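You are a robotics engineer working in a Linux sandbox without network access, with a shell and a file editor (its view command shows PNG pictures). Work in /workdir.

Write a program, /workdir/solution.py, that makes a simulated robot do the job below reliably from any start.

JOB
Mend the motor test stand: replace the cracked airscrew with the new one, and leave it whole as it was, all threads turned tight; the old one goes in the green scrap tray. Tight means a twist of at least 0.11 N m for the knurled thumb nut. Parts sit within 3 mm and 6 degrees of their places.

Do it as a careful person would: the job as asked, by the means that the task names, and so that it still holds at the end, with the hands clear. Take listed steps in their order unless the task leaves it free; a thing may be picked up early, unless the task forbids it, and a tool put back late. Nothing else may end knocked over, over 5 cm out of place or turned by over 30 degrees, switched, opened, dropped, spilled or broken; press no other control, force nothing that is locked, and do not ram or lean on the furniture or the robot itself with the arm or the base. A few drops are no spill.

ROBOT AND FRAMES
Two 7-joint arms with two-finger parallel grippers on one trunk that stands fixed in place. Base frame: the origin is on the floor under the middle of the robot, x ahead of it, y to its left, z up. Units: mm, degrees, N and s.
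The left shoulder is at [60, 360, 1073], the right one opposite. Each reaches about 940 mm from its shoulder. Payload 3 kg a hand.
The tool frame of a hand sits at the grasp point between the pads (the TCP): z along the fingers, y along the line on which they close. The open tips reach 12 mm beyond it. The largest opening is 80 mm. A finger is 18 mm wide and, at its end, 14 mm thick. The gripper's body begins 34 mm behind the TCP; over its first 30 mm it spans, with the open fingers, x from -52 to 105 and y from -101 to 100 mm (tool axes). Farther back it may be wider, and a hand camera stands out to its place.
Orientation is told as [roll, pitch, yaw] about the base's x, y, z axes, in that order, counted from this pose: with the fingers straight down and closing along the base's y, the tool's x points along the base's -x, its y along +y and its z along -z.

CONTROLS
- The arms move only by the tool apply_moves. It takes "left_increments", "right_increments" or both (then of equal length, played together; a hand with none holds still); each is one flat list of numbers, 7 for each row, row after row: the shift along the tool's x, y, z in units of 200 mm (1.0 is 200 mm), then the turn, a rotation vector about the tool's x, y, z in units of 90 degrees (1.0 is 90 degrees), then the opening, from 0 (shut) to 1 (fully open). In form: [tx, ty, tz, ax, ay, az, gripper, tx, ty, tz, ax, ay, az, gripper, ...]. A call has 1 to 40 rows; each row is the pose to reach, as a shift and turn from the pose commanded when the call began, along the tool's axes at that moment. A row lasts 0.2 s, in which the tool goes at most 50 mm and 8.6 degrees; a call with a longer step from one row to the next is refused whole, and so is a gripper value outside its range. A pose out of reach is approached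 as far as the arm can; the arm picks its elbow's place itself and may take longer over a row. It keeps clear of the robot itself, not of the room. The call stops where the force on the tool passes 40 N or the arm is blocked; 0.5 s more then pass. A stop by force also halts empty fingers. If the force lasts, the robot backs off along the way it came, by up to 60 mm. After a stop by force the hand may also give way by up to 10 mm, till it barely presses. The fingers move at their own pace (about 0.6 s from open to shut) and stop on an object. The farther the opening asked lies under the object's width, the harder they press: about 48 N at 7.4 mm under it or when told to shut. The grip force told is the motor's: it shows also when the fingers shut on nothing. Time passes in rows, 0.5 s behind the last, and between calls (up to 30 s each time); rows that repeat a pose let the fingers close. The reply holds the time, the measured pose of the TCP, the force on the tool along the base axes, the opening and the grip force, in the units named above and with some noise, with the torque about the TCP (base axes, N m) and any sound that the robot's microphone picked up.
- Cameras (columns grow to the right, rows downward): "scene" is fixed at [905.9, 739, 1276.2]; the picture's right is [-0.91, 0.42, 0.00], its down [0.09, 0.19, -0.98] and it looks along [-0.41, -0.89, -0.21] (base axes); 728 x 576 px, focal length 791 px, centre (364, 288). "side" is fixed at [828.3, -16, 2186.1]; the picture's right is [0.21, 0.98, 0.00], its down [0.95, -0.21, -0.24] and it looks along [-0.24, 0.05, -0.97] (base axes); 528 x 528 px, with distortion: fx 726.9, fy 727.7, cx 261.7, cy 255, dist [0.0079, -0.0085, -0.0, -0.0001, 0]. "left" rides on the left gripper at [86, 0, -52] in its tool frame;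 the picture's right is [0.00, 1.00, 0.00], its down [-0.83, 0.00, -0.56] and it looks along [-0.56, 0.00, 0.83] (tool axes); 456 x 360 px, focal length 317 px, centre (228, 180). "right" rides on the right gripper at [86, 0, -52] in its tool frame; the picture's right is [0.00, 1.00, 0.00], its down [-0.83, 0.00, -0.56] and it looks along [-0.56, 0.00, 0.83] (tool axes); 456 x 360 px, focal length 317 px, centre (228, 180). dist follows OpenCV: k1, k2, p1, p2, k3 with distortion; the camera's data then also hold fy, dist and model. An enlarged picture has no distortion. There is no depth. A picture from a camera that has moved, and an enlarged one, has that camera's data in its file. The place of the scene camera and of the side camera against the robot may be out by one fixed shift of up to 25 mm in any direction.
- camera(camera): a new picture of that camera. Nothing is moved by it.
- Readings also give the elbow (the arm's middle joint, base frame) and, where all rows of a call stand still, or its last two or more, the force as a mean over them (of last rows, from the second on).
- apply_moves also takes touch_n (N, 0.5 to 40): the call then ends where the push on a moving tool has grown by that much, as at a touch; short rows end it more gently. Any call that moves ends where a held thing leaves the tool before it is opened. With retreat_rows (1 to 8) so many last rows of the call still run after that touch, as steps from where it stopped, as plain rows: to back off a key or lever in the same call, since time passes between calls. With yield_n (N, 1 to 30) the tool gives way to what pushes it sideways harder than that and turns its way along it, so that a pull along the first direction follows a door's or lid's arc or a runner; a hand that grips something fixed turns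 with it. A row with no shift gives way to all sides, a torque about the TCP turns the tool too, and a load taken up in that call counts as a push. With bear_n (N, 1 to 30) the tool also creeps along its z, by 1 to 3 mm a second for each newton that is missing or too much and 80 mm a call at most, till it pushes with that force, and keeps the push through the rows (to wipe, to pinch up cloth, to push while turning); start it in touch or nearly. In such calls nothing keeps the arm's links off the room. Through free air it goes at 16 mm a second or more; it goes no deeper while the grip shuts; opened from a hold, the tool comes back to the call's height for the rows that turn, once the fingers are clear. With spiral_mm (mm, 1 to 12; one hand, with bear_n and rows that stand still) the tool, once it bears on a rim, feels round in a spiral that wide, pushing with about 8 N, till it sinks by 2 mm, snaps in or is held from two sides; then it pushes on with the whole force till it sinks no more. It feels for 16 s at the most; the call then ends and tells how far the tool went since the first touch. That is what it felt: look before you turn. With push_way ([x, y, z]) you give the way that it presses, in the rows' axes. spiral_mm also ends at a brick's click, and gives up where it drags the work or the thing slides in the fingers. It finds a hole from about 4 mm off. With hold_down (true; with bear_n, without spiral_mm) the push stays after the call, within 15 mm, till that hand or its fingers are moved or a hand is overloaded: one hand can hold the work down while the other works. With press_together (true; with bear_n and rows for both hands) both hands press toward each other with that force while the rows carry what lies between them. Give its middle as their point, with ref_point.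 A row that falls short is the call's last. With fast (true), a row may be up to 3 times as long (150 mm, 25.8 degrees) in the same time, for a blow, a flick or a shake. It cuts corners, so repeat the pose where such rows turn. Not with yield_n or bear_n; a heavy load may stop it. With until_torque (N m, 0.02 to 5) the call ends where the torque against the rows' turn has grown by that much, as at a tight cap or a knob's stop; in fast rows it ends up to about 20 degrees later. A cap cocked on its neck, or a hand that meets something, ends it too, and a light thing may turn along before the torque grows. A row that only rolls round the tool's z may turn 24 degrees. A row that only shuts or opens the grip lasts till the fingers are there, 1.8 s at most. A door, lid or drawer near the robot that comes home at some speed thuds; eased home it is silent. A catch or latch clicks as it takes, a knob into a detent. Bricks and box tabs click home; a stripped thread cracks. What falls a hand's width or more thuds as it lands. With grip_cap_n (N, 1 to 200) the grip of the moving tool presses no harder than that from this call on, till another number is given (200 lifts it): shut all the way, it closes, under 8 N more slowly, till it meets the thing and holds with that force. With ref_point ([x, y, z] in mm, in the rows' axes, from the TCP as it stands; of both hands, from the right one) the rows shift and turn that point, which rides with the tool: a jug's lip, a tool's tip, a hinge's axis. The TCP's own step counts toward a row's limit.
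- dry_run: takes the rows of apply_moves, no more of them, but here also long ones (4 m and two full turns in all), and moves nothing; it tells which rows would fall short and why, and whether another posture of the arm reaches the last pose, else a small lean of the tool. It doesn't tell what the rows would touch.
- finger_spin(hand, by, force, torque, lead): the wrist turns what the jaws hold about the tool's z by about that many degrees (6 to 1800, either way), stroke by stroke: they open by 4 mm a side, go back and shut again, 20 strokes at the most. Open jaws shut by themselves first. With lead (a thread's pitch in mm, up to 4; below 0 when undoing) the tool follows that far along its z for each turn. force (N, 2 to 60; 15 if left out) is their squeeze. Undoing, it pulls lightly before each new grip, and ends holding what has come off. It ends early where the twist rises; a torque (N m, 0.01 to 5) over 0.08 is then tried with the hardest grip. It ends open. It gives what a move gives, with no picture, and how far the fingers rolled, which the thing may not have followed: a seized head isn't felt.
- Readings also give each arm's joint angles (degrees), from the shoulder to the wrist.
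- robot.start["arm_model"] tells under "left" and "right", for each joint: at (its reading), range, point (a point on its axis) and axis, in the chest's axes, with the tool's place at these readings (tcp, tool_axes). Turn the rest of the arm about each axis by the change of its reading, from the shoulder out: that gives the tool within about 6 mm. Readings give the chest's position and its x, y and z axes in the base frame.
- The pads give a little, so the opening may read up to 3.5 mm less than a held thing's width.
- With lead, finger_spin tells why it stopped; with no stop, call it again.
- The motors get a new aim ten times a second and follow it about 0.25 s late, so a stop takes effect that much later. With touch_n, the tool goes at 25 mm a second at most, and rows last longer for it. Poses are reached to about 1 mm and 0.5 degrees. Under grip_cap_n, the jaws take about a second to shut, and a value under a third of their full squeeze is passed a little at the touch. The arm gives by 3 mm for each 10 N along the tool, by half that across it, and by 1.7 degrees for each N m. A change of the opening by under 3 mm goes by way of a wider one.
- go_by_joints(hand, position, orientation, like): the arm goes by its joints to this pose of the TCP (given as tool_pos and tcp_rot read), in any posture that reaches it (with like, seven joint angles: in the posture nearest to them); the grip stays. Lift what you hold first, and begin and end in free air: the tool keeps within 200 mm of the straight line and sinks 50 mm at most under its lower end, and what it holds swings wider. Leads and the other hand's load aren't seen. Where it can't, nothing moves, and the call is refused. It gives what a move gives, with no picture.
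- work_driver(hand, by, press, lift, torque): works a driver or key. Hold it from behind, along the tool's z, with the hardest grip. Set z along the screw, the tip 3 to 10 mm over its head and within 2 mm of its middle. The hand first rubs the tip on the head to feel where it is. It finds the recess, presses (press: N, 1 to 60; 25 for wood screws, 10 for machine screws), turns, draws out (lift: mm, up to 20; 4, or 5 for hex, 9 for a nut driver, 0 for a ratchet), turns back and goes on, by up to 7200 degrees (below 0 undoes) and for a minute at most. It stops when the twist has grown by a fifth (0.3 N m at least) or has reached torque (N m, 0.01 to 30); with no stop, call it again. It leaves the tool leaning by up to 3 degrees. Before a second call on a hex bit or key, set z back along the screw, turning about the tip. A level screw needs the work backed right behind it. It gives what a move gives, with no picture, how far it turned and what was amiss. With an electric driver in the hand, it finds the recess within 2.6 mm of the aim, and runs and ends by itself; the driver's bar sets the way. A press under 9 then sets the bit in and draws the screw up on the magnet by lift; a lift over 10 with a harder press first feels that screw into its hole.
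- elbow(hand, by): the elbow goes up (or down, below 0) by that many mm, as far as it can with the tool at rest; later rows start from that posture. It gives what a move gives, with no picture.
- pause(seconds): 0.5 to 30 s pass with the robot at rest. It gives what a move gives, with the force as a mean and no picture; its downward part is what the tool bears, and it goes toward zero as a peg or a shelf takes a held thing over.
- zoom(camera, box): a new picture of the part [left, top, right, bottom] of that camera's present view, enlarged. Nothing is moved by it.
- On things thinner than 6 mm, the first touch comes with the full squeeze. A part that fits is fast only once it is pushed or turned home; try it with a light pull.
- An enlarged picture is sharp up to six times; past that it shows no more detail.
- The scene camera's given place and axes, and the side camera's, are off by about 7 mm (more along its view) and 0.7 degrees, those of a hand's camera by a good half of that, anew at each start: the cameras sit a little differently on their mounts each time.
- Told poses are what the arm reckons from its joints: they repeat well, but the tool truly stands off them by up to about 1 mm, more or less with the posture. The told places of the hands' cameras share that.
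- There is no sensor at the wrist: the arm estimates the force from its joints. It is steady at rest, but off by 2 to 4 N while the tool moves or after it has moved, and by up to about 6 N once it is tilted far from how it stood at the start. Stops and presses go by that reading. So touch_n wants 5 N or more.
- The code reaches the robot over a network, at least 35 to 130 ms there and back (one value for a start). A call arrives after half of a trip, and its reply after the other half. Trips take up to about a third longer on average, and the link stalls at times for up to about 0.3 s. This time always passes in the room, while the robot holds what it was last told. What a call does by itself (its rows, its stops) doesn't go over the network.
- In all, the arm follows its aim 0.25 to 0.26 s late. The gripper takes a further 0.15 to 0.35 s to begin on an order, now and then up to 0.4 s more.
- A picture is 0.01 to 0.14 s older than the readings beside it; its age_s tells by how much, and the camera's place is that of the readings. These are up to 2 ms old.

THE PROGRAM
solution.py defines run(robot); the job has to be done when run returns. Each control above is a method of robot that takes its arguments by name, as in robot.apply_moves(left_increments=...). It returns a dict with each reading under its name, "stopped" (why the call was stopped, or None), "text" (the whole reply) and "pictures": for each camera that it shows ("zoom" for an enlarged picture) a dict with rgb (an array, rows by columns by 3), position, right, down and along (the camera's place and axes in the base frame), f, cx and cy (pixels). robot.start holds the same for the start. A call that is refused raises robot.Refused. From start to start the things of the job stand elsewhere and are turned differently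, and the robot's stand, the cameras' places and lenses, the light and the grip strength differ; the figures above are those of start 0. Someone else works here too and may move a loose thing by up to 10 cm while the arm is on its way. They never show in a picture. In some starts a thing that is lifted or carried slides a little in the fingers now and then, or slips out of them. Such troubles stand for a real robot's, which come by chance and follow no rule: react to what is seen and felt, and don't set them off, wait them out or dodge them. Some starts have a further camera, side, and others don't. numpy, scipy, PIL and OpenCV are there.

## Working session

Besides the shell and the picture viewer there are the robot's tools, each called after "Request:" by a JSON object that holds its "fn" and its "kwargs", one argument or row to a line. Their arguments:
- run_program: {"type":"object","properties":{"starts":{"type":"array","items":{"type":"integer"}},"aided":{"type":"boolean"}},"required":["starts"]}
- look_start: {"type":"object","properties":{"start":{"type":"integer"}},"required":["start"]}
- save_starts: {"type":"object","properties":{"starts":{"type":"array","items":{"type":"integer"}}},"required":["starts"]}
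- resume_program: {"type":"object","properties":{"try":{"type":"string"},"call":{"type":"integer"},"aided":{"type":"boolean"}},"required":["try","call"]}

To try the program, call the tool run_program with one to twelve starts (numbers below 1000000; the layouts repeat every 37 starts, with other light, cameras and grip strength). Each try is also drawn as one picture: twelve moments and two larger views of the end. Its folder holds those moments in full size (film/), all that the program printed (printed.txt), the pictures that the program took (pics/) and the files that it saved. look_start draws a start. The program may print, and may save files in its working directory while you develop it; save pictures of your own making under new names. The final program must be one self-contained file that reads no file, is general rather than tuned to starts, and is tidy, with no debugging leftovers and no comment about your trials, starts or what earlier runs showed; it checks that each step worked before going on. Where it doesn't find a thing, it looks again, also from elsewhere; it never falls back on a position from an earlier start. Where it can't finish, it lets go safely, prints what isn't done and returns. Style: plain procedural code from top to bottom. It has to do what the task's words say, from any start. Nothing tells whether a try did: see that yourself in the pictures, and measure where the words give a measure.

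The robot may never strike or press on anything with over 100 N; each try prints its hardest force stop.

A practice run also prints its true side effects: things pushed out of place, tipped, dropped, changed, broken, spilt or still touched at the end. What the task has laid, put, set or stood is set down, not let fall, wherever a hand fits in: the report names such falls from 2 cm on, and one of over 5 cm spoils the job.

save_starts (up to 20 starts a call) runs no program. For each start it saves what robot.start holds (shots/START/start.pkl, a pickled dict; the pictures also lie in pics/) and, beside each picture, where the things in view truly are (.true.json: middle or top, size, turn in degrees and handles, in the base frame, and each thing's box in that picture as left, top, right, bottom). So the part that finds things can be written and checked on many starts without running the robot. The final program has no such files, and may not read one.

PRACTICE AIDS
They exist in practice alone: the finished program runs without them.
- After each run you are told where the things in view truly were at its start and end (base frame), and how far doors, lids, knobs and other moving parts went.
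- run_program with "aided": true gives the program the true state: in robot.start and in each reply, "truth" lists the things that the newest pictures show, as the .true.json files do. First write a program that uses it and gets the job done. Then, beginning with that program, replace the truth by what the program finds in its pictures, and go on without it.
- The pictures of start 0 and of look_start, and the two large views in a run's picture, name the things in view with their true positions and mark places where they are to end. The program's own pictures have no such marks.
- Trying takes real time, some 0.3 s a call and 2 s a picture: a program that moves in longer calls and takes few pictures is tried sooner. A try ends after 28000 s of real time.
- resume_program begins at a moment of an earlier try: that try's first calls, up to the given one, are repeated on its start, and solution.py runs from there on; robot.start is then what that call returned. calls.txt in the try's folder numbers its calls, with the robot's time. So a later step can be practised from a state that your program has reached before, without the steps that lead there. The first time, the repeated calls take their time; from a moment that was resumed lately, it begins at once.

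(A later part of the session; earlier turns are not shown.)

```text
mv l 579.5 [765.7, 169.8, 1034.5] [-0.1, -0.2, -119.8] F [-0.4, 1.8, -0.6] o 26.7 g 39.3   HELD spinner off [ 0.3  0.2 -5.5] dyaw 29 tilt 1
mv l 580.8 [710.4, 55.2, 1035.2] [-0.1, 0.0, -120.2] F [0.7, 0.3, -0.6] o 26.7 g 39.0   HELD spinner off [ 0.1  0.6 -5.8] dyaw 29 tilt 1
mv l 581.6 [710.3, 54.7, 1015.3] [0.0, -0.1, -120.1] F [0.2, 1.0, 0.1] o 26.7 g 38.5   HELD spinner off [ 0.1 -0.4 -5.7] dyaw 29 tilt 1
mv l 585.1 [709.9, 55.0, 991.7] [0.2, -0.2, -120.2] F [-2.7, 1.0, 0.2] o 26.7 g 38.7 ['heard: snap', 'stopped in row 13 (left hand): the force on the tool changed by as much as ']  HELD spinner off [ 0.   0.1 -6.3] dyaw 29 tilt 0
mv l 586.9 [709.9, 55.0, 991.7] [0.2, -0.1, -120.2] F [-2.6, 2.0, 5.6] o 26.7 g 39.1   HELD spinner off [ 0.   0.1 -6.3] dyaw 29 tilt 0
mv l 587.9 [709.9, 54.9, 991.7] [0.1, -0.1, -120.2] F [-3.2, 0.4, -1.0] o 26.7 g 38.8   HELD spinner off [ 0.1  0.  -6.3] dyaw 29 tilt 0
mv l 589.4 [710.5, 54.9, 992.7] [-0.3, 0.2, -120.2] F [-0.4, 1.1, -0.2] o 49.8 g 0.2   HELD spinner off [-0.1 -0.5 -5.3] dyaw 29 tilt 0
mv l 590.8 [710.4, 54.7, 1060.3] [-0.3, 0.2, -120.3] F [1.0, 0.1, -0.1] o 49.8 g 0.0  
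SPIN (array([710.,  55., 998.]), -91.0, 0) (array([710.,  55., 971.]), -65.0, 0)
mv l 594.7 [428.8, 428.8, 1123.8] [0.4, 0.0, 0.6] F [0.6, 0.4, -0.3] o 49.8 g 0.1  
REAL 784.995598077774

start 3: the program ran to its end; ended at 567 s after 149 calls; force stops 0; side effects: none; picture: runs/010_start3/film.png
truly, at the start (base frame, mm): new airscrew middle [600.0, -30.0, 890.0], turned 0.0 degrees; spinner middle [610.0, 105.0, 998.0], turned -90.0 degrees; cracked airscrew middle [610.0, 105.0, 971.0], turned -65.0 degrees; green scrap tray top [630.0, -102.0, 872.0], turned -89.0 degrees; stick cell middle [535.0, 310.0, 906.0], turned -90.0 degrees; stick cell middle [535.0, 342.0, 906.0], turned 0.0 degrees; stick cell middle [535.0, 374.0, 906.0], turned -90.0 degrees; stick cell middle [535.0, 406.0, 906.0], turned 90.0 degrees; stick cell middle [535.0, 438.0, 906.0], turned 0.0 degrees; scrap tray middle [630.0, -102.0, 880.0], turned -89.0 degrees; stick cell middle [535.0, 470.0, 906.0], turned -90.0 degrees; field pack plug middle [535.0, 506.0, 900.0], turned -90.0 degrees; field pack lead middle [568.0, 536.0, 903.0]; brass wool ball middle [770.0, 110.0, 888.0], turned -90.0 degrees; speed controller board middle [790.0, 290.0, 882.0], turned -90.0 degrees
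truly, at the end (base frame, mm): new airscrew middle [610.0, 105.0, 971.0], turned -65.0 degrees; spinner middle [610.0, 105.0, 998.0], turned -90.0 degrees; cracked airscrew middle [628.0, -101.0, 877.0], turned -179.0 degrees; green scrap tray top [630.0, -102.0, 872.0], turned -89.0 degrees; stick cell middle [535.0, 438.0, 906.0], turned 0.0 degrees; stick cell middle [535.0, 406.0, 906.0], turned 90.0 degrees; stick cell middle [535.0, 374.0, 906.0], turned -90.0 degrees; stick cell middle [535.0, 342.0, 906.0], turned 0.0 degrees; stick cell middle [535.0, 310.0, 906.0], turned -90.0 degrees; field pack lead middle [568.0, 536.0, 903.0]; balance lead middle [536.0, 588.0, 894.0]; field pack middle [665.0, 605.0, 882.0], turned 180.0 degrees; nut driver middle [755.0, 420.0, 877.0], turned 180.0 degrees
truly, parts that move: temperature dial turns from 0 (shut) to 240 (open) degrees: 0 at the start, 0 to 0 on the way, 0 at the end; fan rotor turns from 0 (shut) to 360 (open) degrees: 0 at the start, 0 to 0 on the way, 0 at the end
s rolled: 900.0', 'strokes: 6'] 
mv l 427.4 [610.0, 105.0, 994.4] [0.0, 0.2, 114.2] F [0.3, -0.4, 1.7] o 31.7 g 0.1  
spin l 488.9 [609.9, 105.2, 993.0] [0.4, 0.1, 116.3] F [-0.7, 0.6, 1.8] o 31.0 g 0.0 ['fingers rolled: 900.0', 'strokes: 6'] 
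mv l 490.4 [609.9, 105.3, 991.8] [0.1, -0.1, 116.3] F [-1.1, 0.9, 1.0] o 31.7 g 0.2  
spin l 538.8 [609.9, 104.6, 990.5] [0.0, 0.2, -102.6] F [0.8, 1.0, 1.1] o 30.6 g 0.1 ['fingers rolled: 397.0', 'strokes: 5', 'stopped: the twist at the wrist rose to the torque asked for'] 
mv l 540.0 [609.5, 104.6, 1040.7] [0.0, 0.2, -102.6] F [1.0, 1.1, 1.9] o 35.6 g 0.0  
NUT (array([610., 105., 984.]), -101.0, 0) (array([610., 105., 971.]), -65.0, 0)
mv l 541.8 [664.7, 220.1, 1035.1] [0.1, -0.3, -120.0] F [0.4, -0.6, 1.0] o 49.7 g 0.1  
mv l 543.4 [664.6, 220.1, 932.8] [0.1, -0.2, -119.8] F [-0.7, 1.5, 2.4] o 49.7 g 0.0  
mv l 545.5 [664.8, 219.9, 880.6] [0.1, -0.2, -119.8] F [-0.8, 0.8, 1.6] o 49.7 g 0.0  
mv l 547.6 [664.8, 219.9, 880.6] [0.1, -0.2, -119.8] F [-0.6, 0.6, 1.7] o 26.6 g 36.6  
mv l 549.2 [664.6, 219.8, 906.1] [0.1, -0.2, -119.8] F [-0.6, -0.3, 2.3] o 26.6 g 36.7   HELD spinner off [ 0.4  0.3 -5.9] dyaw 30 tilt 0
mv l 551.3 [664.6, 219.8, 1035.5] [0.1, -0.2, -119.8] F [-0.7, 0.1, 0.9] o 26.6 g 36.1   HELD spinner off [ 0.4  0.3 -5.5] dyaw 30 tilt 0
mv l 552.7 [609.7, 105.2, 1035.4] [0.1, -0.2, -119.7] F [0.8, 0.9, 1.9] o 26.6 g 36.7   HELD spinner off [-0.   0.4 -5.6] dyaw 30 tilt 0
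mv l 553.5 [609.8, 104.6, 1015.6] [0.1, -0.2, -119.8] F [0.5, 0.5, 2.3] o 26.6 g 35.9   HELD spinner off [ 0.4 -0.  -5.4] dyaw 30 tilt 0
mv l 557.3 [609.8, 104.3, 991.9] [0.1, -0.2, -119.8] F [1.6, -0.1, -2.6] o 26.6 g 36.5 ['heard: snap', 'stopped in row 13 (left hand): the force on the tool changed by as much as ']  HELD spinner off [ 0.7 -0.2 -6.1] dyaw 30 tilt 0
mv l 559.1 [609.9, 104.3, 991.9] [-0.1, 0.1, -119.8] F [-0.5, 2.3, 6.3] o 26.6 g 36.4   HELD spinner off [ 0.7 -0.3 -6.1] dyaw 30 tilt 0
mv l 560.2 [609.8, 104.3, 991.9] [-0.3, 0.1, -119.8] F [1.6, 1.6, 0.6] o 26.6 g 36.5   HELD spinner off [ 0.7 -0.2 -6.1] dyaw 30 tilt 0
mv l 561.8 [609.8, 104.4, 993.0] [0.0, 0.4, -119.8] F [1.0, 0.7, 0.8] o 49.7 g 0.2   HELD spinner off [ 0.7 -0.1 -5. ] dyaw 30 tilt 0
mv l 563.2 [610.0, 105.8, 1060.7] [0.0, 0.4, -119.8] F [1.2, 0.4, 1.4] o 49.7 g 0.0  
SPIN (array([610., 105., 998.]), -90.0, 0) (array([610., 105., 971.]), -65.0, 0)
mv l 567.1 [430.1, 430.1, 1121.9] [0.3, -0.2, 0.3] F [-0.3, 0.2, 1.3] o 49.7 g 0.0  
REAL 724.782087802887

start 4: the program ran to its end; ended at 547 s after 148 calls; force stops 0; side effects: none; picture: runs/010_start4/film.png
truly, at the start (base frame, mm): new airscrew middle [600.0, -80.0, 890.0], turned 0.0 degrees; spinner middle [610.0, 55.0, 998.0], turned -90.0 degrees; cracked airscrew middle [610.0, 55.0, 971.0], turned -65.0 degrees; green scrap tray top [706.0, -169.0, 872.0], turned -81.0 degrees; stick cell middle [535.0, 260.0, 906.0], turned -90.0 degrees; stick cell middle [535.0, 292.0, 906.0], turned 0.0 degrees; stick cell middle [535.0, 324.0, 906.0], turned -90.0 degrees; stick cell middle [535.0, 356.0, 906.0], turned 90.0 degrees; scrap tray middle [706.0, -169.0, 880.0], turned -81.0 degrees; stick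 cell middle [535.0, 388.0, 906.0], turned 0.0 degrees; stick cell middle [535.0, 420.0, 906.0], turned -90.0 degrees; field pack plug middle [535.0, 456.0, 900.0], turned -90.0 degrees; speed controller board middle [790.0, 240.0, 882.0], turned -90.0 degrees; field pack lead middle [568.0, 486.0, 903.0]; brass wool ball middle [770.0, 60.0, 888.0], turned -90.0 degrees; balance plug middle [535.0, 490.0, 897.0], turned -90.0 degrees
truly, at the end (base frame, mm): new airscrew middle [610.0, 55.0, 971.0], turned -65.0 degrees; spinner middle [610.0, 55.0, 998.0], turned -89.0 degrees; cracked airscrew middle [706.0, -169.0, 877.0], turned -171.0 degrees; green scrap tray top [706.0, -169.0, 872.0], turned -81.0 degrees; stick cell middle [535.0, 420.0, 906.0], turned -90.0 degrees; stick cell middle [535.0, 388.0, 906.0], turned 0.0 degrees; field pack plug middle [535.0, 456.0, 900.0], turned -90.0 degrees; stick cell middle [535.0, 356.0, 906.0], turned 90.0 degrees; balance plug middle [535.0, 490.0, 897.0], turned -90.0 degrees; stick cell middle [535.0, 324.0, 906.0], turned -90.0 degrees; field pack lead middle [568.0, 486.0, 903.0]; stick cell middle [535.0, 292.0, 906.0], turned 0.0 degrees; stick cell middle [535.0, 260.0, 906.0], turned -90.0 degrees; nut driver middle [755.0, 370.0, 877.0], turned 180.0 degrees
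truly, parts that move: temperature dial turns from 0 (shut) to 240 (open) degrees: 0 at the start, 0 to 0 on the way, 0 at the end; fan rotor turns from 0 (shut) to 360 (open) degrees: 0 at the start, 0 to 0 on the way, 0 at the end
o 29.9 g 0.0 ['fingers rolled: 900.0', 'strokes: 6'] 
mv l 418.4 [609.7, 55.0, 994.7] [0.0, -0.1, 113.5] F [0.7, 1.7, 1.5] o 32.0 g 0.0  
spin l 480.1 [610.0, 54.9, 992.0] [-0.2, 0.2, 112.7] F [0.4, 1.9, 2.5] o 29.9 g 0.0 ['fingers rolled: 900.0', 'strokes: 6'] 
mv l 481.6 [610.4, 54.8, 991.9] [0.1, -0.2, 112.7] F [0.8, 0.9, 0.7] o 31.7 g 0.2  
spin l 518.4 [609.9, 54.9, 991.7] [-0.2, -0.3, 145.9] F [0.5, 1.1, 1.6] o 30.6 g 0.0 ['fingers rolled: 321.0', 'strokes: 4', 'stopped: the twist at the wrist rose to the torque asked for'] 
mv l 519.5 [609.5, 55.3, 1040.0] [-0.2, -0.3, 145.9] F [0.5, 1.4, 0.0] o 35.6 g 0.0  
NUT (array([610.,  55., 984.]), -102.0, 0) (array([610.,  55., 971.]), -65.0, 0)
mv l 522.7 [665.1, 169.2, 1035.0] [0.1, 0.0, -119.9] F [-0.6, 1.4, 0.2] o 49.7 g 0.2  
mv l 524.3 [665.0, 169.2, 932.0] [0.1, 0.0, -120.1] F [1.1, 1.5, 1.1] o 49.7 g 0.1  
mv l 526.2 [665.5, 169.8, 880.8] [0.1, 0.0, -120.1] F [1.4, 0.5, 1.9] o 49.7 g 0.0  
mv l 528.4 [665.5, 169.9, 880.9] [0.1, 0.0, -120.1] F [1.1, 1.1, 2.1] o 26.6 g 36.7  
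mv l 530.0 [665.5, 169.8, 906.2] [0.1, 0.1, -120.2] F [0.2, 2.9, -0.7] o 26.6 g 36.3   HELD spinner off [-0.1 -0.5 -5.8] dyaw 30 tilt 0
mv l 532.0 [665.5, 170.1, 1035.0] [0.0, 0.0, -120.1] F [1.0, 1.4, -0.8] o 26.6 g 36.4   HELD spinner off [-0.3 -0.4 -6. ] dyaw 30 tilt 0
mv l 533.4 [610.1, 55.7, 1034.7] [0.0, 0.0, -120.1] F [1.4, 1.4, -0.1] o 26.6 g 36.7   HELD spinner off [ 0.2 -0.2 -5.3] dyaw 30 tilt 0
mv l 534.2 [610.4, 55.2, 1015.2] [0.1, 0.1, -120.2] F [-0.7, 1.3, 2.0] o 26.6 g 36.1   HELD spinner off [-0.4 -0.2 -5.8] dyaw 30 tilt 0
mv l 537.7 [609.9, 54.7, 991.8] [0.1, 0.0, -120.2] F [0.4, 0.1, 0.8] o 26.6 g 36.8 ['heard: snap', 'stopped in row 13 (left hand): the force on the tool changed by as much as ']  HELD spinner off [ 0.3 -0.1 -6.2] dyaw 30 tilt 0
mv l 539.5 [609.9, 54.7, 991.8] [0.1, 0.0, -120.2] F [-1.0, 2.0, 7.0] o 26.6 g 36.5   HELD spinner off [ 0.3 -0.1 -6.2] dyaw 31 tilt 0
mv l 540.5 [609.8, 54.6, 991.8] [0.1, -0.1, -120.2] F [0.6, 1.9, 2.4] o 26.6 g 36.4   HELD spinner off [ 0.4 -0.  -6.2] dyaw 31 tilt 0
mv l 542.0 [610.0, 54.8, 992.3] [0.1, -0.1, -120.2] F [0.5, 2.0, 1.5] o 49.7 g 0.1   HELD spinner off [ 0.2 -0.1 -5.7] dyaw 31 tilt 0
mv l 543.4 [610.3, 55.4, 1060.7] [0.1, -0.1, -120.2] F [0.4, 1.7, -1.2] o 49.7 g 0.0  
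SPIN (array([610.,  55., 998.]), -89.0, 0) (array([610.,  55., 971.]), -65.0, 0)
mv l 547.4 [430.1, 430.6, 1121.7] [-0.3, 0.0, 0.1] F [-0.8, 1.4, 0.6] o 49.7 g 0.1  
REAL 700.9778866767883

start 5: the program ran to its end; ended at 587 s after 148 calls; force stops 0; side effects: none; picture: runs/010_start5/film.png
truly, at the start (base frame, mm): new airscrew middle [650.0, -130.0, 890.0], turned 0.0 degrees; spinner middle [660.0, 5.0, 998.0], turned -90.0 degrees; cracked airscrew middle [660.0, 5.0, 971.0], turned -65.0 degrees; green scrap tray top [642.0, -232.0, 872.0], turned -95.0 degrees; scrap tray middle [642.0, -232.0, 880.0], turned -95.0 degrees; stick cell middle [585.0, 210.0, 906.0], turned -90.0 degrees; stick cell middle [585.0, 242.0, 906.0], turned 0.0 degrees; stick cell middle [585.0, 274.0, 906.0], turned -90.0 degrees
truly, at the end (base frame, mm): new airscrew middle [660.0, 5.0, 971.0], turned -65.0 degrees; spinner middle [660.0, 5.0, 998.0], turned -90.0 degrees; cracked airscrew middle [642.0, -233.0, 877.0], turned 175.0 degrees; green scrap tray top [642.0, -232.0, 872.0], turned -95.0 degrees; stick cell middle [585.0, 370.0, 906.0], turned -90.0 degrees; field pack plug middle [585.0, 406.0, 900.0], turned -90.0 degrees; balance plug middle [585.0, 440.0, 897.0], turned -90.0 degrees; stick cell middle [585.0, 338.0, 906.0], turned 0.0 degrees; balance lead middle [586.0, 488.0, 894.0]; field pack lead middle [618.0, 436.0, 903.0]; stick cell middle [585.0, 306.0, 906.0], turned 90.0 degrees; stick cell middle [585.0, 274.0, 906.0], turned -90.0 degrees; stick cell middle [585.0, 242.0, 906.0], turned 0.0 degrees; stick cell middle [585.0, 210.0, 906.0], turned -90.0 degrees; field pack middle [715.0, 505.0, 882.0],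 turned 180.0 degrees; scrap tray middle [642.0, -232.0, 880.0], turned -95.0 degrees
truly, parts that move: temperature dial turns from 0 (shut) to 240 (open) degrees: 0 at the start, 0 to 0 on the way, 0 at the end; fan rotor turns from 0 (shut) to 360 (open) degrees: 0 at the start, 0 to 0 on the way, 0 at the end; fume fan switch turns from -12 (shut) to 12 (open) degrees: -12 at the start, -12 to -12 on the way, -12 at the end
 0.6, 1.2] o 29.8 g 0.1 ['fingers rolled: 900.0', 'strokes: 6'] 
mv l 422.6 [659.5, 5.2, 994.9] [-0.2, 0.1, 113.6] F [0.3, 1.4, 1.2] o 31.7 g 0.1  
spin l 484.6 [660.2, 4.8, 992.2] [-0.5, 0.4, 112.1] F [1.0, 1.1, 2.0] o 29.8 g 0.0 ['fingers rolled: 900.0', 'strokes: 6'] 
mv l 486.0 [660.1, 4.4, 992.1] [0.1, 0.0, 112.0] F [-0.2, 1.2, 2.0] o 31.8 g 0.1  
spin l 559.8 [659.7, 5.0, 991.7] [-0.3, 0.6, -178.3] F [-0.6, 0.0, 1.2] o 30.5 g 0.0 ['fingers rolled: 830.0', 'strokes: 7', 'stopped: the twist at the wrist rose to the torque asked for'] 
mv l 561.0 [659.7, 5.1, 1039.6] [0.1, 0.3, -178.3] F [1.6, 0.7, -0.2] o 35.5 g 0.1  
NUT (array([660.,   5., 984.]), -140.0, 0) (array([660.,   5., 971.]), -65.0, 0)
mv l 563.2 [714.6, 119.8, 1035.4] [0.1, 0.0, -119.8] F [-0.2, 0.1, -0.4] o 49.4 g 0.1  
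mv l 564.7 [714.4, 119.6, 932.8] [0.1, 0.1, -120.0] F [0.3, -0.5, 2.2] o 49.4 g 0.1  
mv l 566.5 [714.1, 120.3, 880.8] [0.1, 0.1, -120.0] F [0.4, 1.2, 2.5] o 49.4 g 0.0  
mv l 569.0 [714.1, 120.3, 880.8] [0.1, 0.1, -120.0] F [0.2, 1.2, 2.6] o 26.6 g 31.4  
mv l 570.5 [714.7, 120.6, 905.8] [0.1, 0.1, -120.0] F [-0.2, 0.5, 0.3] o 26.6 g 31.9   HELD spinner off [ 0.5  0.1 -6.2] dyaw 30 tilt 0
mv l 572.5 [714.5, 120.1, 1035.1] [0.1, 0.1, -120.0] F [0.1, 0.1, 0.7] o 26.6 g 31.9   HELD spinner off [ 0.2  0.5 -5.9] dyaw 30 tilt 0
mv l 573.8 [659.8, 5.1, 1034.9] [0.1, 0.2, -120.0] F [0.0, -0.2, 0.5] o 26.6 g 32.2   HELD spinner off [ 0.   0.2 -6.1] dyaw 30 tilt 0
mv l 574.5 [659.2, 4.4, 1015.5] [0.1, 0.1, -120.1] F [-1.2, 0.5, 1.9] o 26.6 g 32.1   HELD spinner off [ 0.4 -0.5 -5.5] dyaw 30 tilt 0
mv l 577.9 [659.8, 4.7, 991.8] [0.1, 0.1, -120.1] F [1.2, -0.6, 1.0] o 26.6 g 32.4 ['heard: snap', 'stopped in row 13 (left hand): the force on the tool changed by as much as ']  HELD spinner off [ 0.4  0.  -6.2] dyaw 30 tilt 0
mv l 579.6 [659.8, 4.7, 991.8] [0.1, 0.1, -120.0] F [-1.6, 0.8, 7.6] o 26.6 g 32.1   HELD spinner off [ 0.4  0.  -6.2] dyaw 30 tilt 0
mv l 580.6 [659.8, 4.7, 991.8] [0.0, 0.1, -120.0] F [0.0, -0.5, 0.7] o 26.6 g 32.0   HELD spinner off [ 0.4  0.  -6.2] dyaw 30 tilt 0
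mv l 581.9 [660.0, 4.8, 992.8] [0.0, 0.1, -120.0] F [0.1, 0.4, 2.4] o 49.7 g 0.1   HELD spinner off [ 0.2 -0.1 -5.2] dyaw 30 tilt 0
mv l 583.2 [659.9, 4.7, 1061.2] [0.1, 0.1, -120.0] F [0.1, 0.8, -0.8] o 49.7 g 0.1  
SPIN (array([660.,   5., 998.]), -90.0, 0) (array([660.,   5., 971.]), -65.0, 0)
mv l 587.2 [429.3, 430.2, 1121.9] [0.0, 0.1, 0.1] F [-0.8, -0.5, 0.4] o 49.7 g 0.1  
REAL 789.7980806827545

start 6: the program ran to its end; ended at 588 s after 165 calls; force stops 0; side effects: none; picture: runs/010_start6/film.png
truly, at the start (base frame, mm): new airscrew middle [700.0, 70.0, 890.0], turned 0.0 degrees; spinner middle [710.0, 205.0, 998.0], turned -90.0 degrees; cracked airscrew middle [710.0, 205.0, 971.0], turned -65.0 degrees; green scrap tray top [705.0, -41.0, 872.0], turned -93.0 degrees; stick cell middle [635.0, 410.0, 906.0], turned -90.0 degrees; stick cell middle [635.0, 442.0, 906.0], turned 0.0 degrees; scrap tray middle [705.0, -41.0, 880.0], turned -93.0 degrees; stick cell middle [635.0, 474.0, 906.0], turned -90.0 degrees; stick cell middle [635.0, 506.0, 906.0], turned 90.0 degrees
truly, at the end (base frame, mm): new airscrew middle [710.0, 205.0, 971.0], turned -60.0 degrees; spinner middle [710.0, 205.0, 998.0], turned -86.0 degrees; cracked airscrew middle [704.0, -39.0, 877.0], turned 171.0 degrees; green scrap tray top [706.0, -41.0, 872.0], turned -93.0 degrees; stick cell middle [635.0, 442.0, 906.0], turned 0.0 degrees; stick cell middle [635.0, 410.0, 906.0], turned -90.0 degrees; stick cell middle [635.0, 474.0, 906.0], turned -90.0 degrees; stick cell middle [635.0, 506.0, 906.0], turned 90.0 degrees; stick cell middle [635.0, 538.0, 906.0], turned 0.0 degrees; stick cell middle [635.0, 570.0, 906.0], turned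 -90.0 degrees; field pack plug middle [635.0, 606.0, 900.0], turned -90.0 degrees; balance plug middle [635.0, 640.0, 897.0], turned -90.0 degrees; field pack lead middle [668.0, 636.0, 903.0]; balance lead middle [636.0, 688.0, 894.0]
truly, parts that move: temperature dial turns from 0 (shut) to 240 (open) degrees: 0 at the start, 0 to 0 on the way, 0 at the end; fan rotor turns from 0 (shut) to 360 (open) degrees: 0 at the start, 0 to 0 on the way, 0 at the end
', 'strokes: 7'] 
mv l 456.2 [710.1, 204.7, 995.4] [0.3, 0.1, -66.0] F [-0.7, -1.1, 1.7] o 31.9 g 0.1  
spin l 519.0 [710.3, 204.3, 992.6] [-0.5, 0.3, -67.6] F [-1.8, -1.5, 1.5] o 30.8 g 0.1 ['fingers rolled: 900.0', 'strokes: 7'] 
mv l 520.5 [709.6, 204.8, 991.8] [0.2, 0.1, -67.6] F [-0.4, -0.7, 1.2] o 31.9 g 0.0  
spin l 561.1 [709.3, 204.2, 991.7] [0.0, 0.2, -135.5] F [-0.3, -0.2, 1.9] o 30.6 g 0.1 ['fingers rolled: 428.0', 'strokes: 5', 'stopped: the twist at the wrist rose to the torque asked for'] 
mv l 562.3 [710.2, 205.5, 1040.3] [0.0, 0.3, -135.5] F [-1.0, -0.7, 1.4] o 35.6 g 0.0  
NUT (array([710., 205., 984.]), -100.0, 0) (array([710., 205., 971.]), -60.0, 0)
mv l 563.9 [764.4, 321.2, 1035.4] [-0.1, -0.1, -120.0] F [-0.9, -1.2, 2.1] o 49.7 g 0.1  
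mv l 565.4 [764.9, 320.8, 932.9] [-0.1, 0.1, -120.1] F [-0.7, -0.1, 3.3] o 49.7 g 0.0  
mv l 567.4 [764.6, 321.1, 880.7] [-0.1, 0.1, -120.1] F [-0.7, 0.5, 2.6] o 49.7 g 0.0  
mv l 569.4 [764.6, 321.0, 880.9] [-0.1, 0.1, -119.6] F [-0.8, 0.0, 2.4] o 26.7 g 37.2  
mv l 571.0 [764.6, 321.5, 905.9] [-0.1, 0.0, -119.5] F [0.1, -0.1, 2.1] o 26.7 g 36.9   HELD spinner off [ 0.6  0.1 -6.1] dyaw 30 tilt 0
mv l 573.0 [764.7, 320.9, 1034.5] [-0.2, 0.0, -119.6] F [-0.6, -0.8, 2.1] o 26.5 g 36.6   HELD spinner off [ 0.2  0.2 -5.5] dyaw 34 tilt 0
mv l 574.4 [709.9, 204.7, 1035.3] [-0.1, 0.1, -119.5] F [0.1, 0.4, 1.7] o 26.5 g 36.9   HELD spinner off [ 0.3 -0.1 -5.7] dyaw 34 tilt 0
mv l 575.1 [710.4, 204.9, 1015.3] [-0.1, 0.1, -119.6] F [-1.4, 0.1, 2.3] o 26.5 g 36.3   HELD spinner off [-0.1 -0.4 -5.7] dyaw 34 tilt 0
mv l 578.8 [710.4, 205.2, 992.0] [0.0, 0.1, -119.6] F [0.0, 0.0, 1.1] o 26.5 g 37.0 ['heard: snap', 'stopped in row 13 (left hand): the force on the tool changed by as much as ']  HELD spinner off [-0.4 -0.2 -6. ] dyaw 34 tilt 0
mv l 580.6 [710.4, 205.3, 991.9] [0.0, 0.1, -119.6] F [-2.4, 1.0, 7.9] o 26.5 g 36.7   HELD spinner off [-0.4 -0.2 -6.1] dyaw 34 tilt 0
mv l 581.6 [710.4, 205.2, 991.9] [0.0, 0.1, -119.5] F [-0.4, 0.5, 3.2] o 26.7 g 37.1   HELD spinner off [-0.4 -0.2 -6.1] dyaw 34 tilt 0
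mv l 583.2 [710.5, 205.0, 992.7] [-0.1, 0.1, -119.6] F [-0.6, 0.5, 2.7] o 49.7 g 0.0   HELD spinner off [-0.2 -0.4 -5.3] dyaw 34 tilt 0
mv l 584.6 [710.0, 205.1, 1060.5] [0.0, 0.1, -119.6] F [-0.9, -0.1, 1.9] o 49.7 g 0.1  
SPIN (array([710., 205., 998.]), -86.0, 0) (array([710., 205., 971.]), -60.0, 0)
mv l 588.3 [429.8, 430.8, 1120.0] [-0.1, -0.2, -0.3] F [-1.0, -0.2, 3.0] o 49.7 g 0.1  
REAL 759.9739067554474

start 7: the program ran to its end; ended at 12 s after 7 calls; force stops 1, the hardest at 40 N; side effects: none; picture: runs/010_start7/film.png
truly, at the start (base frame, mm): new airscrew middle [700.0, -30.0, 890.0], turned 0.0 degrees; spinner middle [710.0, 105.0, 998.0], turned -90.0 degrees; cracked airscrew middle [710.0, 105.0, 971.0], turned -65.0 degrees; green scrap tray top [710.0, -146.0, 872.0], turned -85.0 degrees; stick cell middle [635.0, 310.0, 906.0], turned -90.0 degrees; stick cell middle [635.0, 342.0, 906.0], turned 0.0 degrees; stick cell middle [635.0, 374.0, 906.0], turned -90.0 degrees; stick cell middle [635.0, 406.0, 906.0], turned 90.0 degrees; stick cell middle [635.0, 438.0, 906.0], turned 0.0 degrees; stick cell middle [635.0, 470.0, 906.0], turned -90.0 degrees; scrap tray middle [710.0, -146.0, 880.0], turned -85.0 degrees; field pack plug middle [635.0, 506.0, 900.0], turned -90.0 degrees; field pack lead middle [668.0, 536.0, 903.0]; speed controller board middle [890.0, 290.0, 882.0], turned -90.0 degrees; brass wool ball middle [870.0, 110.0, 888.0], turned -90.0 degrees
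truly, at the end (base frame, mm): new airscrew middle [700.0, -30.0, 890.0], turned 0.0 degrees; spinner middle [710.0, 105.0, 998.0], turned -90.0 degrees; cracked airscrew middle [710.0, 105.0, 971.0], turned -65.0 degrees; green scrap tray top [710.0, -146.0, 872.0], turned -85.0 degrees; speed controller board middle [890.0, 290.0, 882.0], turned -90.0 degrees; brass wool ball middle [870.0, 110.0, 888.0], turned -90.0 degrees; stick cell middle [635.0, 310.0, 906.0], turned -90.0 degrees; stick cell middle [635.0, 342.0, 906.0], turned 0.0 degrees; solder reel middle [950.0, 195.0, 880.0], turned -90.0 degrees; stick cell middle [635.0, 374.0, 906.0], turned -90.0 degrees; soldering iron stand middle [935.0, 110.0, 889.0], turned -90.0 degrees; stick cell middle [635.0, 406.0, 906.0], turned 90.0 degrees; soldering iron middle [949.0, 110.0, 907.0], turned -90.0 degrees; nut driver middle [855.0, 420.0, 877.0], turned 180.0 degrees; stick cell middle [635.0, 438.0, 906.0], turned 0.0 degrees; stick cell middle [635.0, 470.0, 906.0], turned -90.0 degrees
truly, parts that move: temperature dial turns from 0 (shut) to 240 (open) degrees: 0 at the start, 0 to 0 on the way, 0 at the end
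mv r 1.8 [429.4, -429.9, 1120.0] [0.1, -0.1, 0.1] F [-0.5, 2.1, -1.3] o 79.9 g 0.0  
mv l 3.6 [520.2, 110.0, 1199.8] [0.1, 0.0, 0.0] F [0.7, 2.1, -0.2] o 79.9 g 0.1  
mv l 7.5 [764.8, 220.9, 1060.4] [-0.3, -0.2, -120.1] F [-1.7, 1.2, 1.1] o 20.2 g 0.0  
mv l 9.6 [765.5, 220.0, 893.0] [-0.1, -0.1, -119.9] F [1.0, 0.2, 0.3] o 20.2 g 0.1  
touch l 11.4 [765.6, 220.6, 879.6] [-0.1, -0.1, -119.9] F [0.5, -0.2, 1.3] o 20.2 g 0.0 ['stopped in row 7 (left hand): the force on the tool passed its limit at 40 '] 
EXC Exception('hit')
REAL 11.020495414733887

start 8: the program ran to its end; ended at 336 s after 97 calls; force stops 1, the hardest at 40 N; side effects: test prop is still touched; test cracked is still touched; picture: runs/010_start8/film.png
truly, at the start (base frame, mm): new airscrew middle [750.0, 20.0, 890.0], turned 0.0 degrees; spinner middle [760.0, 155.0, 998.0], turned -90.0 degrees; cracked airscrew middle [760.0, 155.0, 971.0], turned -65.0 degrees; green scrap tray top [846.0, -54.0, 872.0], turned -89.0 degrees; stick cell middle [685.0, 360.0, 906.0], turned -90.0 degrees; stick cell middle [685.0, 392.0, 906.0], turned 0.0 degrees; stick cell middle [685.0, 424.0, 906.0], turned -90.0 degrees; stick cell middle [685.0, 456.0, 906.0], turned 90.0 degrees
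truly, at the end (base frame, mm): new airscrew middle [750.0, 20.0, 890.0], turned 0.0 degrees; knurled thumb nut middle [760.0, 295.0, 875.0], turned -136.0 degrees; spinner middle [814.0, 270.0, 886.0], turned -90.0 degrees; cracked airscrew middle [758.0, 2.0, 901.0], turned -166.0 degrees; green scrap tray top [846.0, -54.0, 872.0], turned -89.0 degrees; scrap tray middle [846.0, -54.0, 880.0], turned -89.0 degrees; brass wool ball middle [920.0, 160.0, 888.0], turned -90.0 degrees; soldering iron stand middle [985.0, 160.0, 889.0], turned -90.0 degrees; soldering iron middle [999.0, 160.0, 907.0], turned -90.0 degrees; fume fan switch middle [1075.0, -75.0, 892.0], turned to -12.0 degrees (shut -12.0, open 12.0); stick cell middle [685.0, 424.0, 906.0], turned -90.0 degrees; stick cell middle [685.0, 456.0, 906.0], turned 90.0 degrees; stick cell middle [685.0, 392.0, 906.0], turned 0.0 degrees; stick cell middle [685.0, 488.0, 906.0], turned 0.0 degrees; stick cell middle [685.0, 360.0, 906.0], turned -90.0 degrees; stick cell middle [685.0, 520.0, 906.0], turned -90.0 degrees
truly, parts that move: fan rotor turns from 0 (shut) to 360 (open) degrees: 0 at the start, 0 to 0 on the way, 0 at the end; fume fan switch turns from -12 (shut) to 12 (open) degrees: -12 at the start, -12 to -12 on the way, -12 at the end
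54.8, 978.8] [0.0, -0.1, -65.4] F [-0.4, 0.4, 0.1] o 18.2 g 37.2  
mv l 300.0 [760.0, 155.2, 1007.0] [0.0, -0.1, -65.4] F [-1.2, 0.2, -2.1] o 18.2 g 37.1   HELD cracked off [-0.2 -0.1  7. ] dyaw 0 tilt 0
mv l 301.0 [759.8, 155.5, 1035.0] [0.0, -0.1, -65.4] F [0.1, 0.1, -0.7] o 18.2 g 37.1   HELD cracked off [-0.5 -0.   7. ] dyaw 0 tilt 0
mv l 302.6 [644.8, 80.8, 1034.5] [0.0, 0.1, -105.1] F [0.9, -1.3, -0.7] o 18.2 g 37.8   HELD cracked off [0.2 0.1 7.5] dyaw 0 tilt 0
mv l 304.4 [644.5, 80.7, 898.2] [0.1, 0.1, -105.0] F [0.1, 0.4, 1.0] o 18.2 g 37.3   HELD cracked off [0.4 0.4 7.2] dyaw 0 tilt 0
mv l 307.0 [644.3, 79.7, 880.8] [0.0, 0.1, -105.0] F [-0.4, 0.7, 0.1] o 18.2 g 37.5 ['stopped in row 8 (left hand): the force on the tool changed by as much as w']  HELD cracked off [ 0.2 -0.4  6.8] dyaw 0 tilt 0
mv l 308.3 [644.3, 79.7, 880.8] [0.0, 0.1, -105.0] F [-0.4, 0.5, -0.1] o 31.9 g 0.1   HELD cracked off [0.5 0.6 7.8] dyaw 0 tilt 0
mv l 309.5 [644.0, 80.3, 925.9] [0.1, 0.1, -105.0] F [-0.2, -0.2, -1.0] o 31.9 g 0.0  
PUT cracked airscrew (array([645.,  80., 873.]), -105.0, 0)
mv l 311.3 [644.3, 80.1, 1035.1] [0.1, 0.1, -105.0] F [0.0, 0.4, -1.0] o 31.9 g 0.0  
mv l 314.7 [431.2, 432.1, 1118.8] [-0.5, 0.0, -0.1] F [0.5, -0.6, -0.3] o 31.9 g 0.1  
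mv r 317.9 [699.4, -64.7, 1120.3] [-0.1, 0.0, 0.1] F [0.9, -2.6, -0.3] o 80.2 g 0.0  
mv r 320.6 [644.1, 80.3, 1034.6] [-0.3, 0.3, 75.2] F [-0.2, -1.2, -0.7] o 39.9 g 0.0  
mv r 322.1 [644.3, 80.6, 932.5] [-0.2, 0.2, 75.0] F [-0.4, -2.4, 0.2] o 39.9 g 0.0  
mv r 324.1 [644.2, 81.1, 881.0] [-0.2, 0.2, 75.0] F [-1.2, -1.1, -0.4] o 39.9 g 0.0  
mv r 326.3 [644.3, 81.0, 881.1] [-0.2, 0.2, 75.0] F [-1.2, -1.7, -0.3] o 18.2 g 38.3  
mv r 328.1 [644.2, 81.1, 909.3] [-0.2, 0.2, 75.0] F [0.6, -1.7, -0.4] o 18.2 g 38.6   HELD cracked off [ 1.1 -0.1  7.3] dyaw -180 tilt 0
mv r 330.1 [644.5, 80.7, 1034.5] [-0.2, 0.2, 75.0] F [-1.2, -1.7, 0.0] o 18.2 g 38.6   HELD cracked off [0.8 0.3 7.5] dyaw -180 tilt 0
mv r 332.6 [758.4, 3.3, 1034.7] [0.0, 0.0, 13.9] F [-0.3, -0.6, -0.5] o 18.2 g 38.2   HELD cracked off [ 0.5 -0.2  7.7] dyaw -180 tilt 0
mv r 333.5 [759.0, 2.9, 1034.3] [0.0, -0.1, 13.9] F [-0.4, -1.9, -1.5] o 18.2 g 39.0   HELD cracked off [ 1.2 -0.6  7.3] dyaw -180 tilt 0
mv r 335.5 [758.8, 2.0, 908.4] [0.1, -0.1, 13.9] F [0.4, -1.1, 1.8] o 18.2 g 38.5 ['stopped in row 6 (right hand): the force on the tool passed its limit at 40']  HELD cracked off [0.8 0.2 7.4] dyaw -180 tilt 0
EXC Exception('hit')
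REAL 424.8960816860199

start 9: the program ran to its end; ended at 594 s after 175 calls; force stops 0; side effects: none; picture: runs/010_start9/film.png
truly, at the start (base frame, mm): new airscrew middle [700.0, 20.0, 890.0], turned 0.0 degrees; spinner middle [710.0, 155.0, 998.0], turned -90.0 degrees; cracked airscrew middle [710.0, 155.0, 971.0], turned -65.0 degrees; green scrap tray top [730.0, -68.0, 872.0], turned -97.0 degrees; stick cell middle [635.0, 360.0, 906.0], turned -90.0 degrees; stick cell middle [635.0, 392.0, 906.0], turned 0.0 degrees; stick cell middle [635.0, 424.0, 906.0], turned -90.0 degrees; stick cell middle [635.0, 456.0, 906.0], turned 90.0 degrees; stick cell middle [635.0, 488.0, 906.0], turned 0.0 degrees; stick cell middle [635.0, 520.0, 906.0], turned -90.0 degrees; scrap tray middle [730.0, -68.0, 880.0], turned -97.0 degrees; field pack plug middle [635.0, 556.0, 900.0], turned -90.0 degrees; balance plug middle [635.0, 590.0, 897.0], turned -90.0 degrees; field pack lead middle [668.0, 586.0, 903.0]
truly, at the end (base frame, mm): new airscrew middle [710.0, 155.0, 971.0], turned -72.0 degrees; spinner middle [710.0, 155.0, 999.0], turned -95.0 degrees; cracked airscrew middle [729.0, -67.0, 877.0], turned 179.0 degrees; green scrap tray top [730.0, -68.0, 872.0], turned -97.0 degrees; stick cell middle [635.0, 424.0, 906.0], turned -90.0 degrees; stick cell middle [635.0, 456.0, 906.0], turned 90.0 degrees; stick cell middle [635.0, 392.0, 906.0], turned 0.0 degrees; stick cell middle [635.0, 488.0, 906.0], turned 0.0 degrees; stick cell middle [635.0, 360.0, 906.0], turned -90.0 degrees; stick cell middle [635.0, 520.0, 906.0], turned -90.0 degrees; field pack plug middle [635.0, 556.0, 900.0], turned -90.0 degrees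; balance plug middle [635.0, 590.0, 897.0], turned -90.0 degrees; field pack lead middle [668.0, 586.0, 903.0]; balance lead middle [636.0, 638.0, 894.0]
truly, parts that move: temperature dial turns from 0 (shut) to 240 (open) degrees: 0 at the start, 0 to 0 on the way, 0 at the end; fan rotor turns from 0 (shut) to 360 (open) degrees: 0 at the start, 0 to 0 on the way, 0 at the end
['fingers rolled: 900.0', 'strokes: 7'] 
mv l 463.4 [709.8, 155.1, 994.7] [0.0, -0.1, -66.4] F [2.0, 0.1, 0.4] o 31.9 g 0.0  
spin l 526.8 [709.8, 154.2, 992.9] [-0.2, -0.1, -67.5] F [2.0, 0.4, -0.1] o 30.7 g 0.0 ['fingers rolled: 900.0', 'strokes: 7'] 
mv l 528.5 [710.0, 155.3, 991.8] [-0.2, -0.1, -67.5] F [-1.2, 0.6, 0.7] o 31.7 g 0.0  
spin l 569.2 [709.9, 153.8, 992.5] [0.0, 0.3, -132.1] F [1.6, 1.6, 0.7] o 30.5 g 0.1 ['fingers rolled: 421.0', 'strokes: 5', 'stopped: the twist at the wrist rose to the torque asked for'] 
mv l 570.3 [710.0, 155.1, 1039.6] [0.0, 0.3, -132.1] F [1.7, 1.6, -1.0] o 35.5 g 0.0  
NUT (array([710., 155., 984.]), 84.0, 0) (array([710., 155., 971.]), -72.0, 0)
mv l 571.7 [763.9, 271.2, 1035.2] [0.1, -0.3, -119.8] F [-0.2, 0.2, 0.2] o 49.4 g 0.1  
mv l 573.3 [762.9, 270.9, 932.6] [0.1, -0.2, -119.9] F [0.7, 2.0, -0.5] o 49.4 g 0.0  
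mv l 575.1 [762.7, 270.8, 880.8] [0.1, -0.2, -119.9] F [1.9, -0.1, 0.8] o 49.4 g 0.0  
mv l 576.7 [762.8, 270.8, 880.9] [0.1, -0.2, -119.9] F [1.4, 0.2, 0.2] o 26.6 g 40.0  
mv l 578.2 [763.0, 271.2, 905.6] [0.1, -0.2, -119.9] F [1.9, 0.8, -2.5] o 26.6 g 39.8   HELD spinner off [ 0.7 -0.4 -5.4] dyaw 29 tilt 0
mv l 580.1 [762.8, 270.7, 1034.1] [0.0, -0.2, -119.9] F [0.7, 0.6, -2.1] o 26.6 g 40.4   HELD spinner off [ 1.2 -0.5 -5.9] dyaw 29 tilt 0
mv l 581.5 [710.1, 155.4, 1034.8] [0.1, -0.1, -119.9] F [-0.2, 0.7, -1.0] o 26.6 g 40.0   HELD spinner off [ 0.5 -0.4 -6.2] dyaw 29 tilt 0
mv l 582.4 [709.7, 155.2, 1014.9] [0.1, -0.2, -119.9] F [2.1, 2.1, -1.2] o 26.6 g 39.9   HELD spinner off [ 0.8 -0.1 -6.1] dyaw 29 tilt 0
mv l 584.5 [710.0, 155.2, 1003.9] [0.1, -0.2, -119.9] F [1.5, -0.5, 2.7] o 26.6 g 39.7 ['stopped in row 7 (left hand): the force on the tool changed by as much as w']  HELD spinner off [ 0.7 -0.4 -6.1] dyaw 29 tilt 0
mv l 586.2 [710.1, 155.1, 1004.0] [-0.2, 0.2, -119.9] F [-1.0, 2.3, 9.7] o 26.6 g 40.5   HELD spinner off [ 0.8 -0.6 -6. ] dyaw 29 tilt 0
mv l 587.1 [710.2, 155.1, 1004.0] [-0.4, 0.2, -119.9] F [0.3, 0.0, 2.9] o 26.6 g 40.0   HELD spinner off [ 0.7 -0.7 -6. ] dyaw 29 tilt 0
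mv l 588.9 [710.2, 155.2, 1004.0] [-0.4, 0.2, -119.9] F [0.0, 0.2, 2.2] o 49.7 g 0.1   HELD spinner off [-0.3 -0.   5. ] dyaw 25 tilt 0
mv l 590.0 [709.5, 154.8, 1059.6] [-0.4, 0.2, -119.9] F [1.2, 1.7, 0.9] o 49.7 g 0.1  
SPIN (array([710., 155., 999.]), -95.0, 0) (array([710., 155., 971.]), -72.0, 0)
mv l 594.4 [430.0, 428.5, 1120.2] [0.1, 0.1, 0.0] F [1.4, -0.5, 0.3] o 49.7 g 0.1  
REAL 755.353226184845

start 10: the program ran to its end; ended at 586 s after 165 calls; force stops 0; side effects: none; picture: runs/010_start10/film.png
truly, at the start (base frame, mm): new airscrew middle [750.0, 20.0, 890.0], turned 0.0 degrees; spinner middle [760.0, 155.0, 998.0], turned -90.0 degrees; cracked airscrew middle [760.0, 155.0, 971.0], turned -65.0 degrees; green scrap tray top [795.0, -86.0, 872.0], turned -91.0 degrees
truly, at the end (base frame, mm): new airscrew middle [760.0, 155.0, 971.0], turned -71.0 degrees; spinner middle [760.0, 155.0, 998.0], turned -90.0 degrees; cracked airscrew middle [795.0, -86.0, 877.0], turned 179.0 degrees; green scrap tray top [795.0, -86.0, 872.0], turned -91.0 degrees; stick cell middle [685.0, 424.0, 906.0], turned -90.0 degrees; stick cell middle [685.0, 456.0, 906.0], turned 90.0 degrees; stick cell middle [685.0, 392.0, 906.0], turned 0.0 degrees; stick cell middle [685.0, 488.0, 906.0], turned 0.0 degrees; stick cell middle [685.0, 360.0, 906.0], turned -90.0 degrees
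truly, parts that move: fan rotor turns from 0 (shut) to 360 (open) degrees: 0 at the start, 0 to 0 on the way, 0 at the end; fume fan switch turns from -12 (shut) to 12 (open) degrees: -12 at the start, -12 to -12 on the way, -12 at the end
, 'strokes: 7'] 
mv l 450.8 [760.3, 154.9, 994.8] [0.0, 0.1, -65.8] F [-0.4, 0.7, -1.3] o 32.0 g 0.1  
spin l 512.6 [760.1, 154.9, 993.4] [-0.4, 0.6, -66.1] F [-0.6, -0.4, -0.8] o 29.6 g 0.1 ['fingers rolled: 900.0', 'strokes: 7'] 
mv l 514.1 [760.0, 154.8, 991.7] [0.2, 0.1, -66.1] F [-0.6, 0.2, -0.9] o 31.6 g 0.0  
spin l 557.8 [760.4, 154.8, 989.9] [0.0, 0.5, -67.9] F [0.4, 0.8, -0.7] o 30.8 g 0.2 ['fingers rolled: 344.0', 'strokes: 6', 'stopped: the twist at the wrist rose to the torque asked for'] 
mv l 559.0 [759.7, 155.2, 1040.6] [0.2, -0.1, -67.9] F [-0.7, 0.2, 0.4] o 35.6 g 0.1  
NUT (array([760., 155., 984.]), -101.0, 0) (array([760., 155., 971.]), -71.0, 0)
mv l 561.3 [814.7, 271.1, 1034.8] [0.0, -0.1, -120.2] F [-1.6, -2.0, -0.3] o 49.6 g 0.2  
mv l 562.9 [815.0, 271.2, 933.3] [0.1, -0.1, -120.1] F [0.0, -0.8, 0.7] o 49.6 g 0.0  
mv l 564.8 [814.7, 271.0, 880.9] [0.0, -0.1, -120.2] F [-0.5, 0.3, -0.6] o 49.6 g 0.1  
mv l 566.4 [814.7, 271.0, 880.9] [0.0, -0.1, -120.2] F [-0.5, 0.0, -1.0] o 26.8 g 39.0  
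mv l 568.0 [814.6, 271.1, 906.5] [0.0, -0.1, -120.1] F [1.1, 0.7, -0.2] o 26.6 g 38.6   HELD spinner off [-0.4 -0.5 -5.5] dyaw 30 tilt 0
mv l 570.0 [814.9, 270.6, 1034.6] [0.0, -0.1, -120.2] F [-1.4, -0.1, -0.4] o 26.6 g 39.4   HELD spinner off [ 0.4 -0.1 -5.4] dyaw 30 tilt 0
mv l 571.4 [759.8, 154.9, 1035.7] [0.0, 0.0, -120.1] F [0.2, -0.3, -0.4] o 26.6 g 39.6   HELD spinner off [ 0.2  0.1 -5.3] dyaw 30 tilt 0
mv l 572.2 [760.0, 155.7, 1015.9] [0.1, -0.1, -120.2] F [-0.5, -0.4, 0.3] o 26.6 g 39.1   HELD spinner off [-0.6  0.4 -5.1] dyaw 30 tilt 0
mv l 575.7 [760.1, 155.0, 992.0] [0.1, -0.1, -120.1] F [2.2, -0.5, -0.9] o 26.6 g 39.0 ['heard: snap', 'stopped in row 13 (left hand): the force on the tool changed by as much as ']  HELD spinner off [-0.1 -0.1 -6. ] dyaw 30 tilt 0
mv l 577.5 [760.0, 155.0, 992.0] [0.1, -0.1, -120.2] F [-0.1, 0.9, 5.6] o 26.6 g 38.4   HELD spinner off [-0.  0. -6.] dyaw 30 tilt 0
mv l 578.6 [760.0, 155.0, 992.0] [0.0, -0.2, -120.1] F [1.4, 0.3, -1.2] o 26.6 g 38.3   HELD spinner off [-0.  0. -6.] dyaw 30 tilt 0
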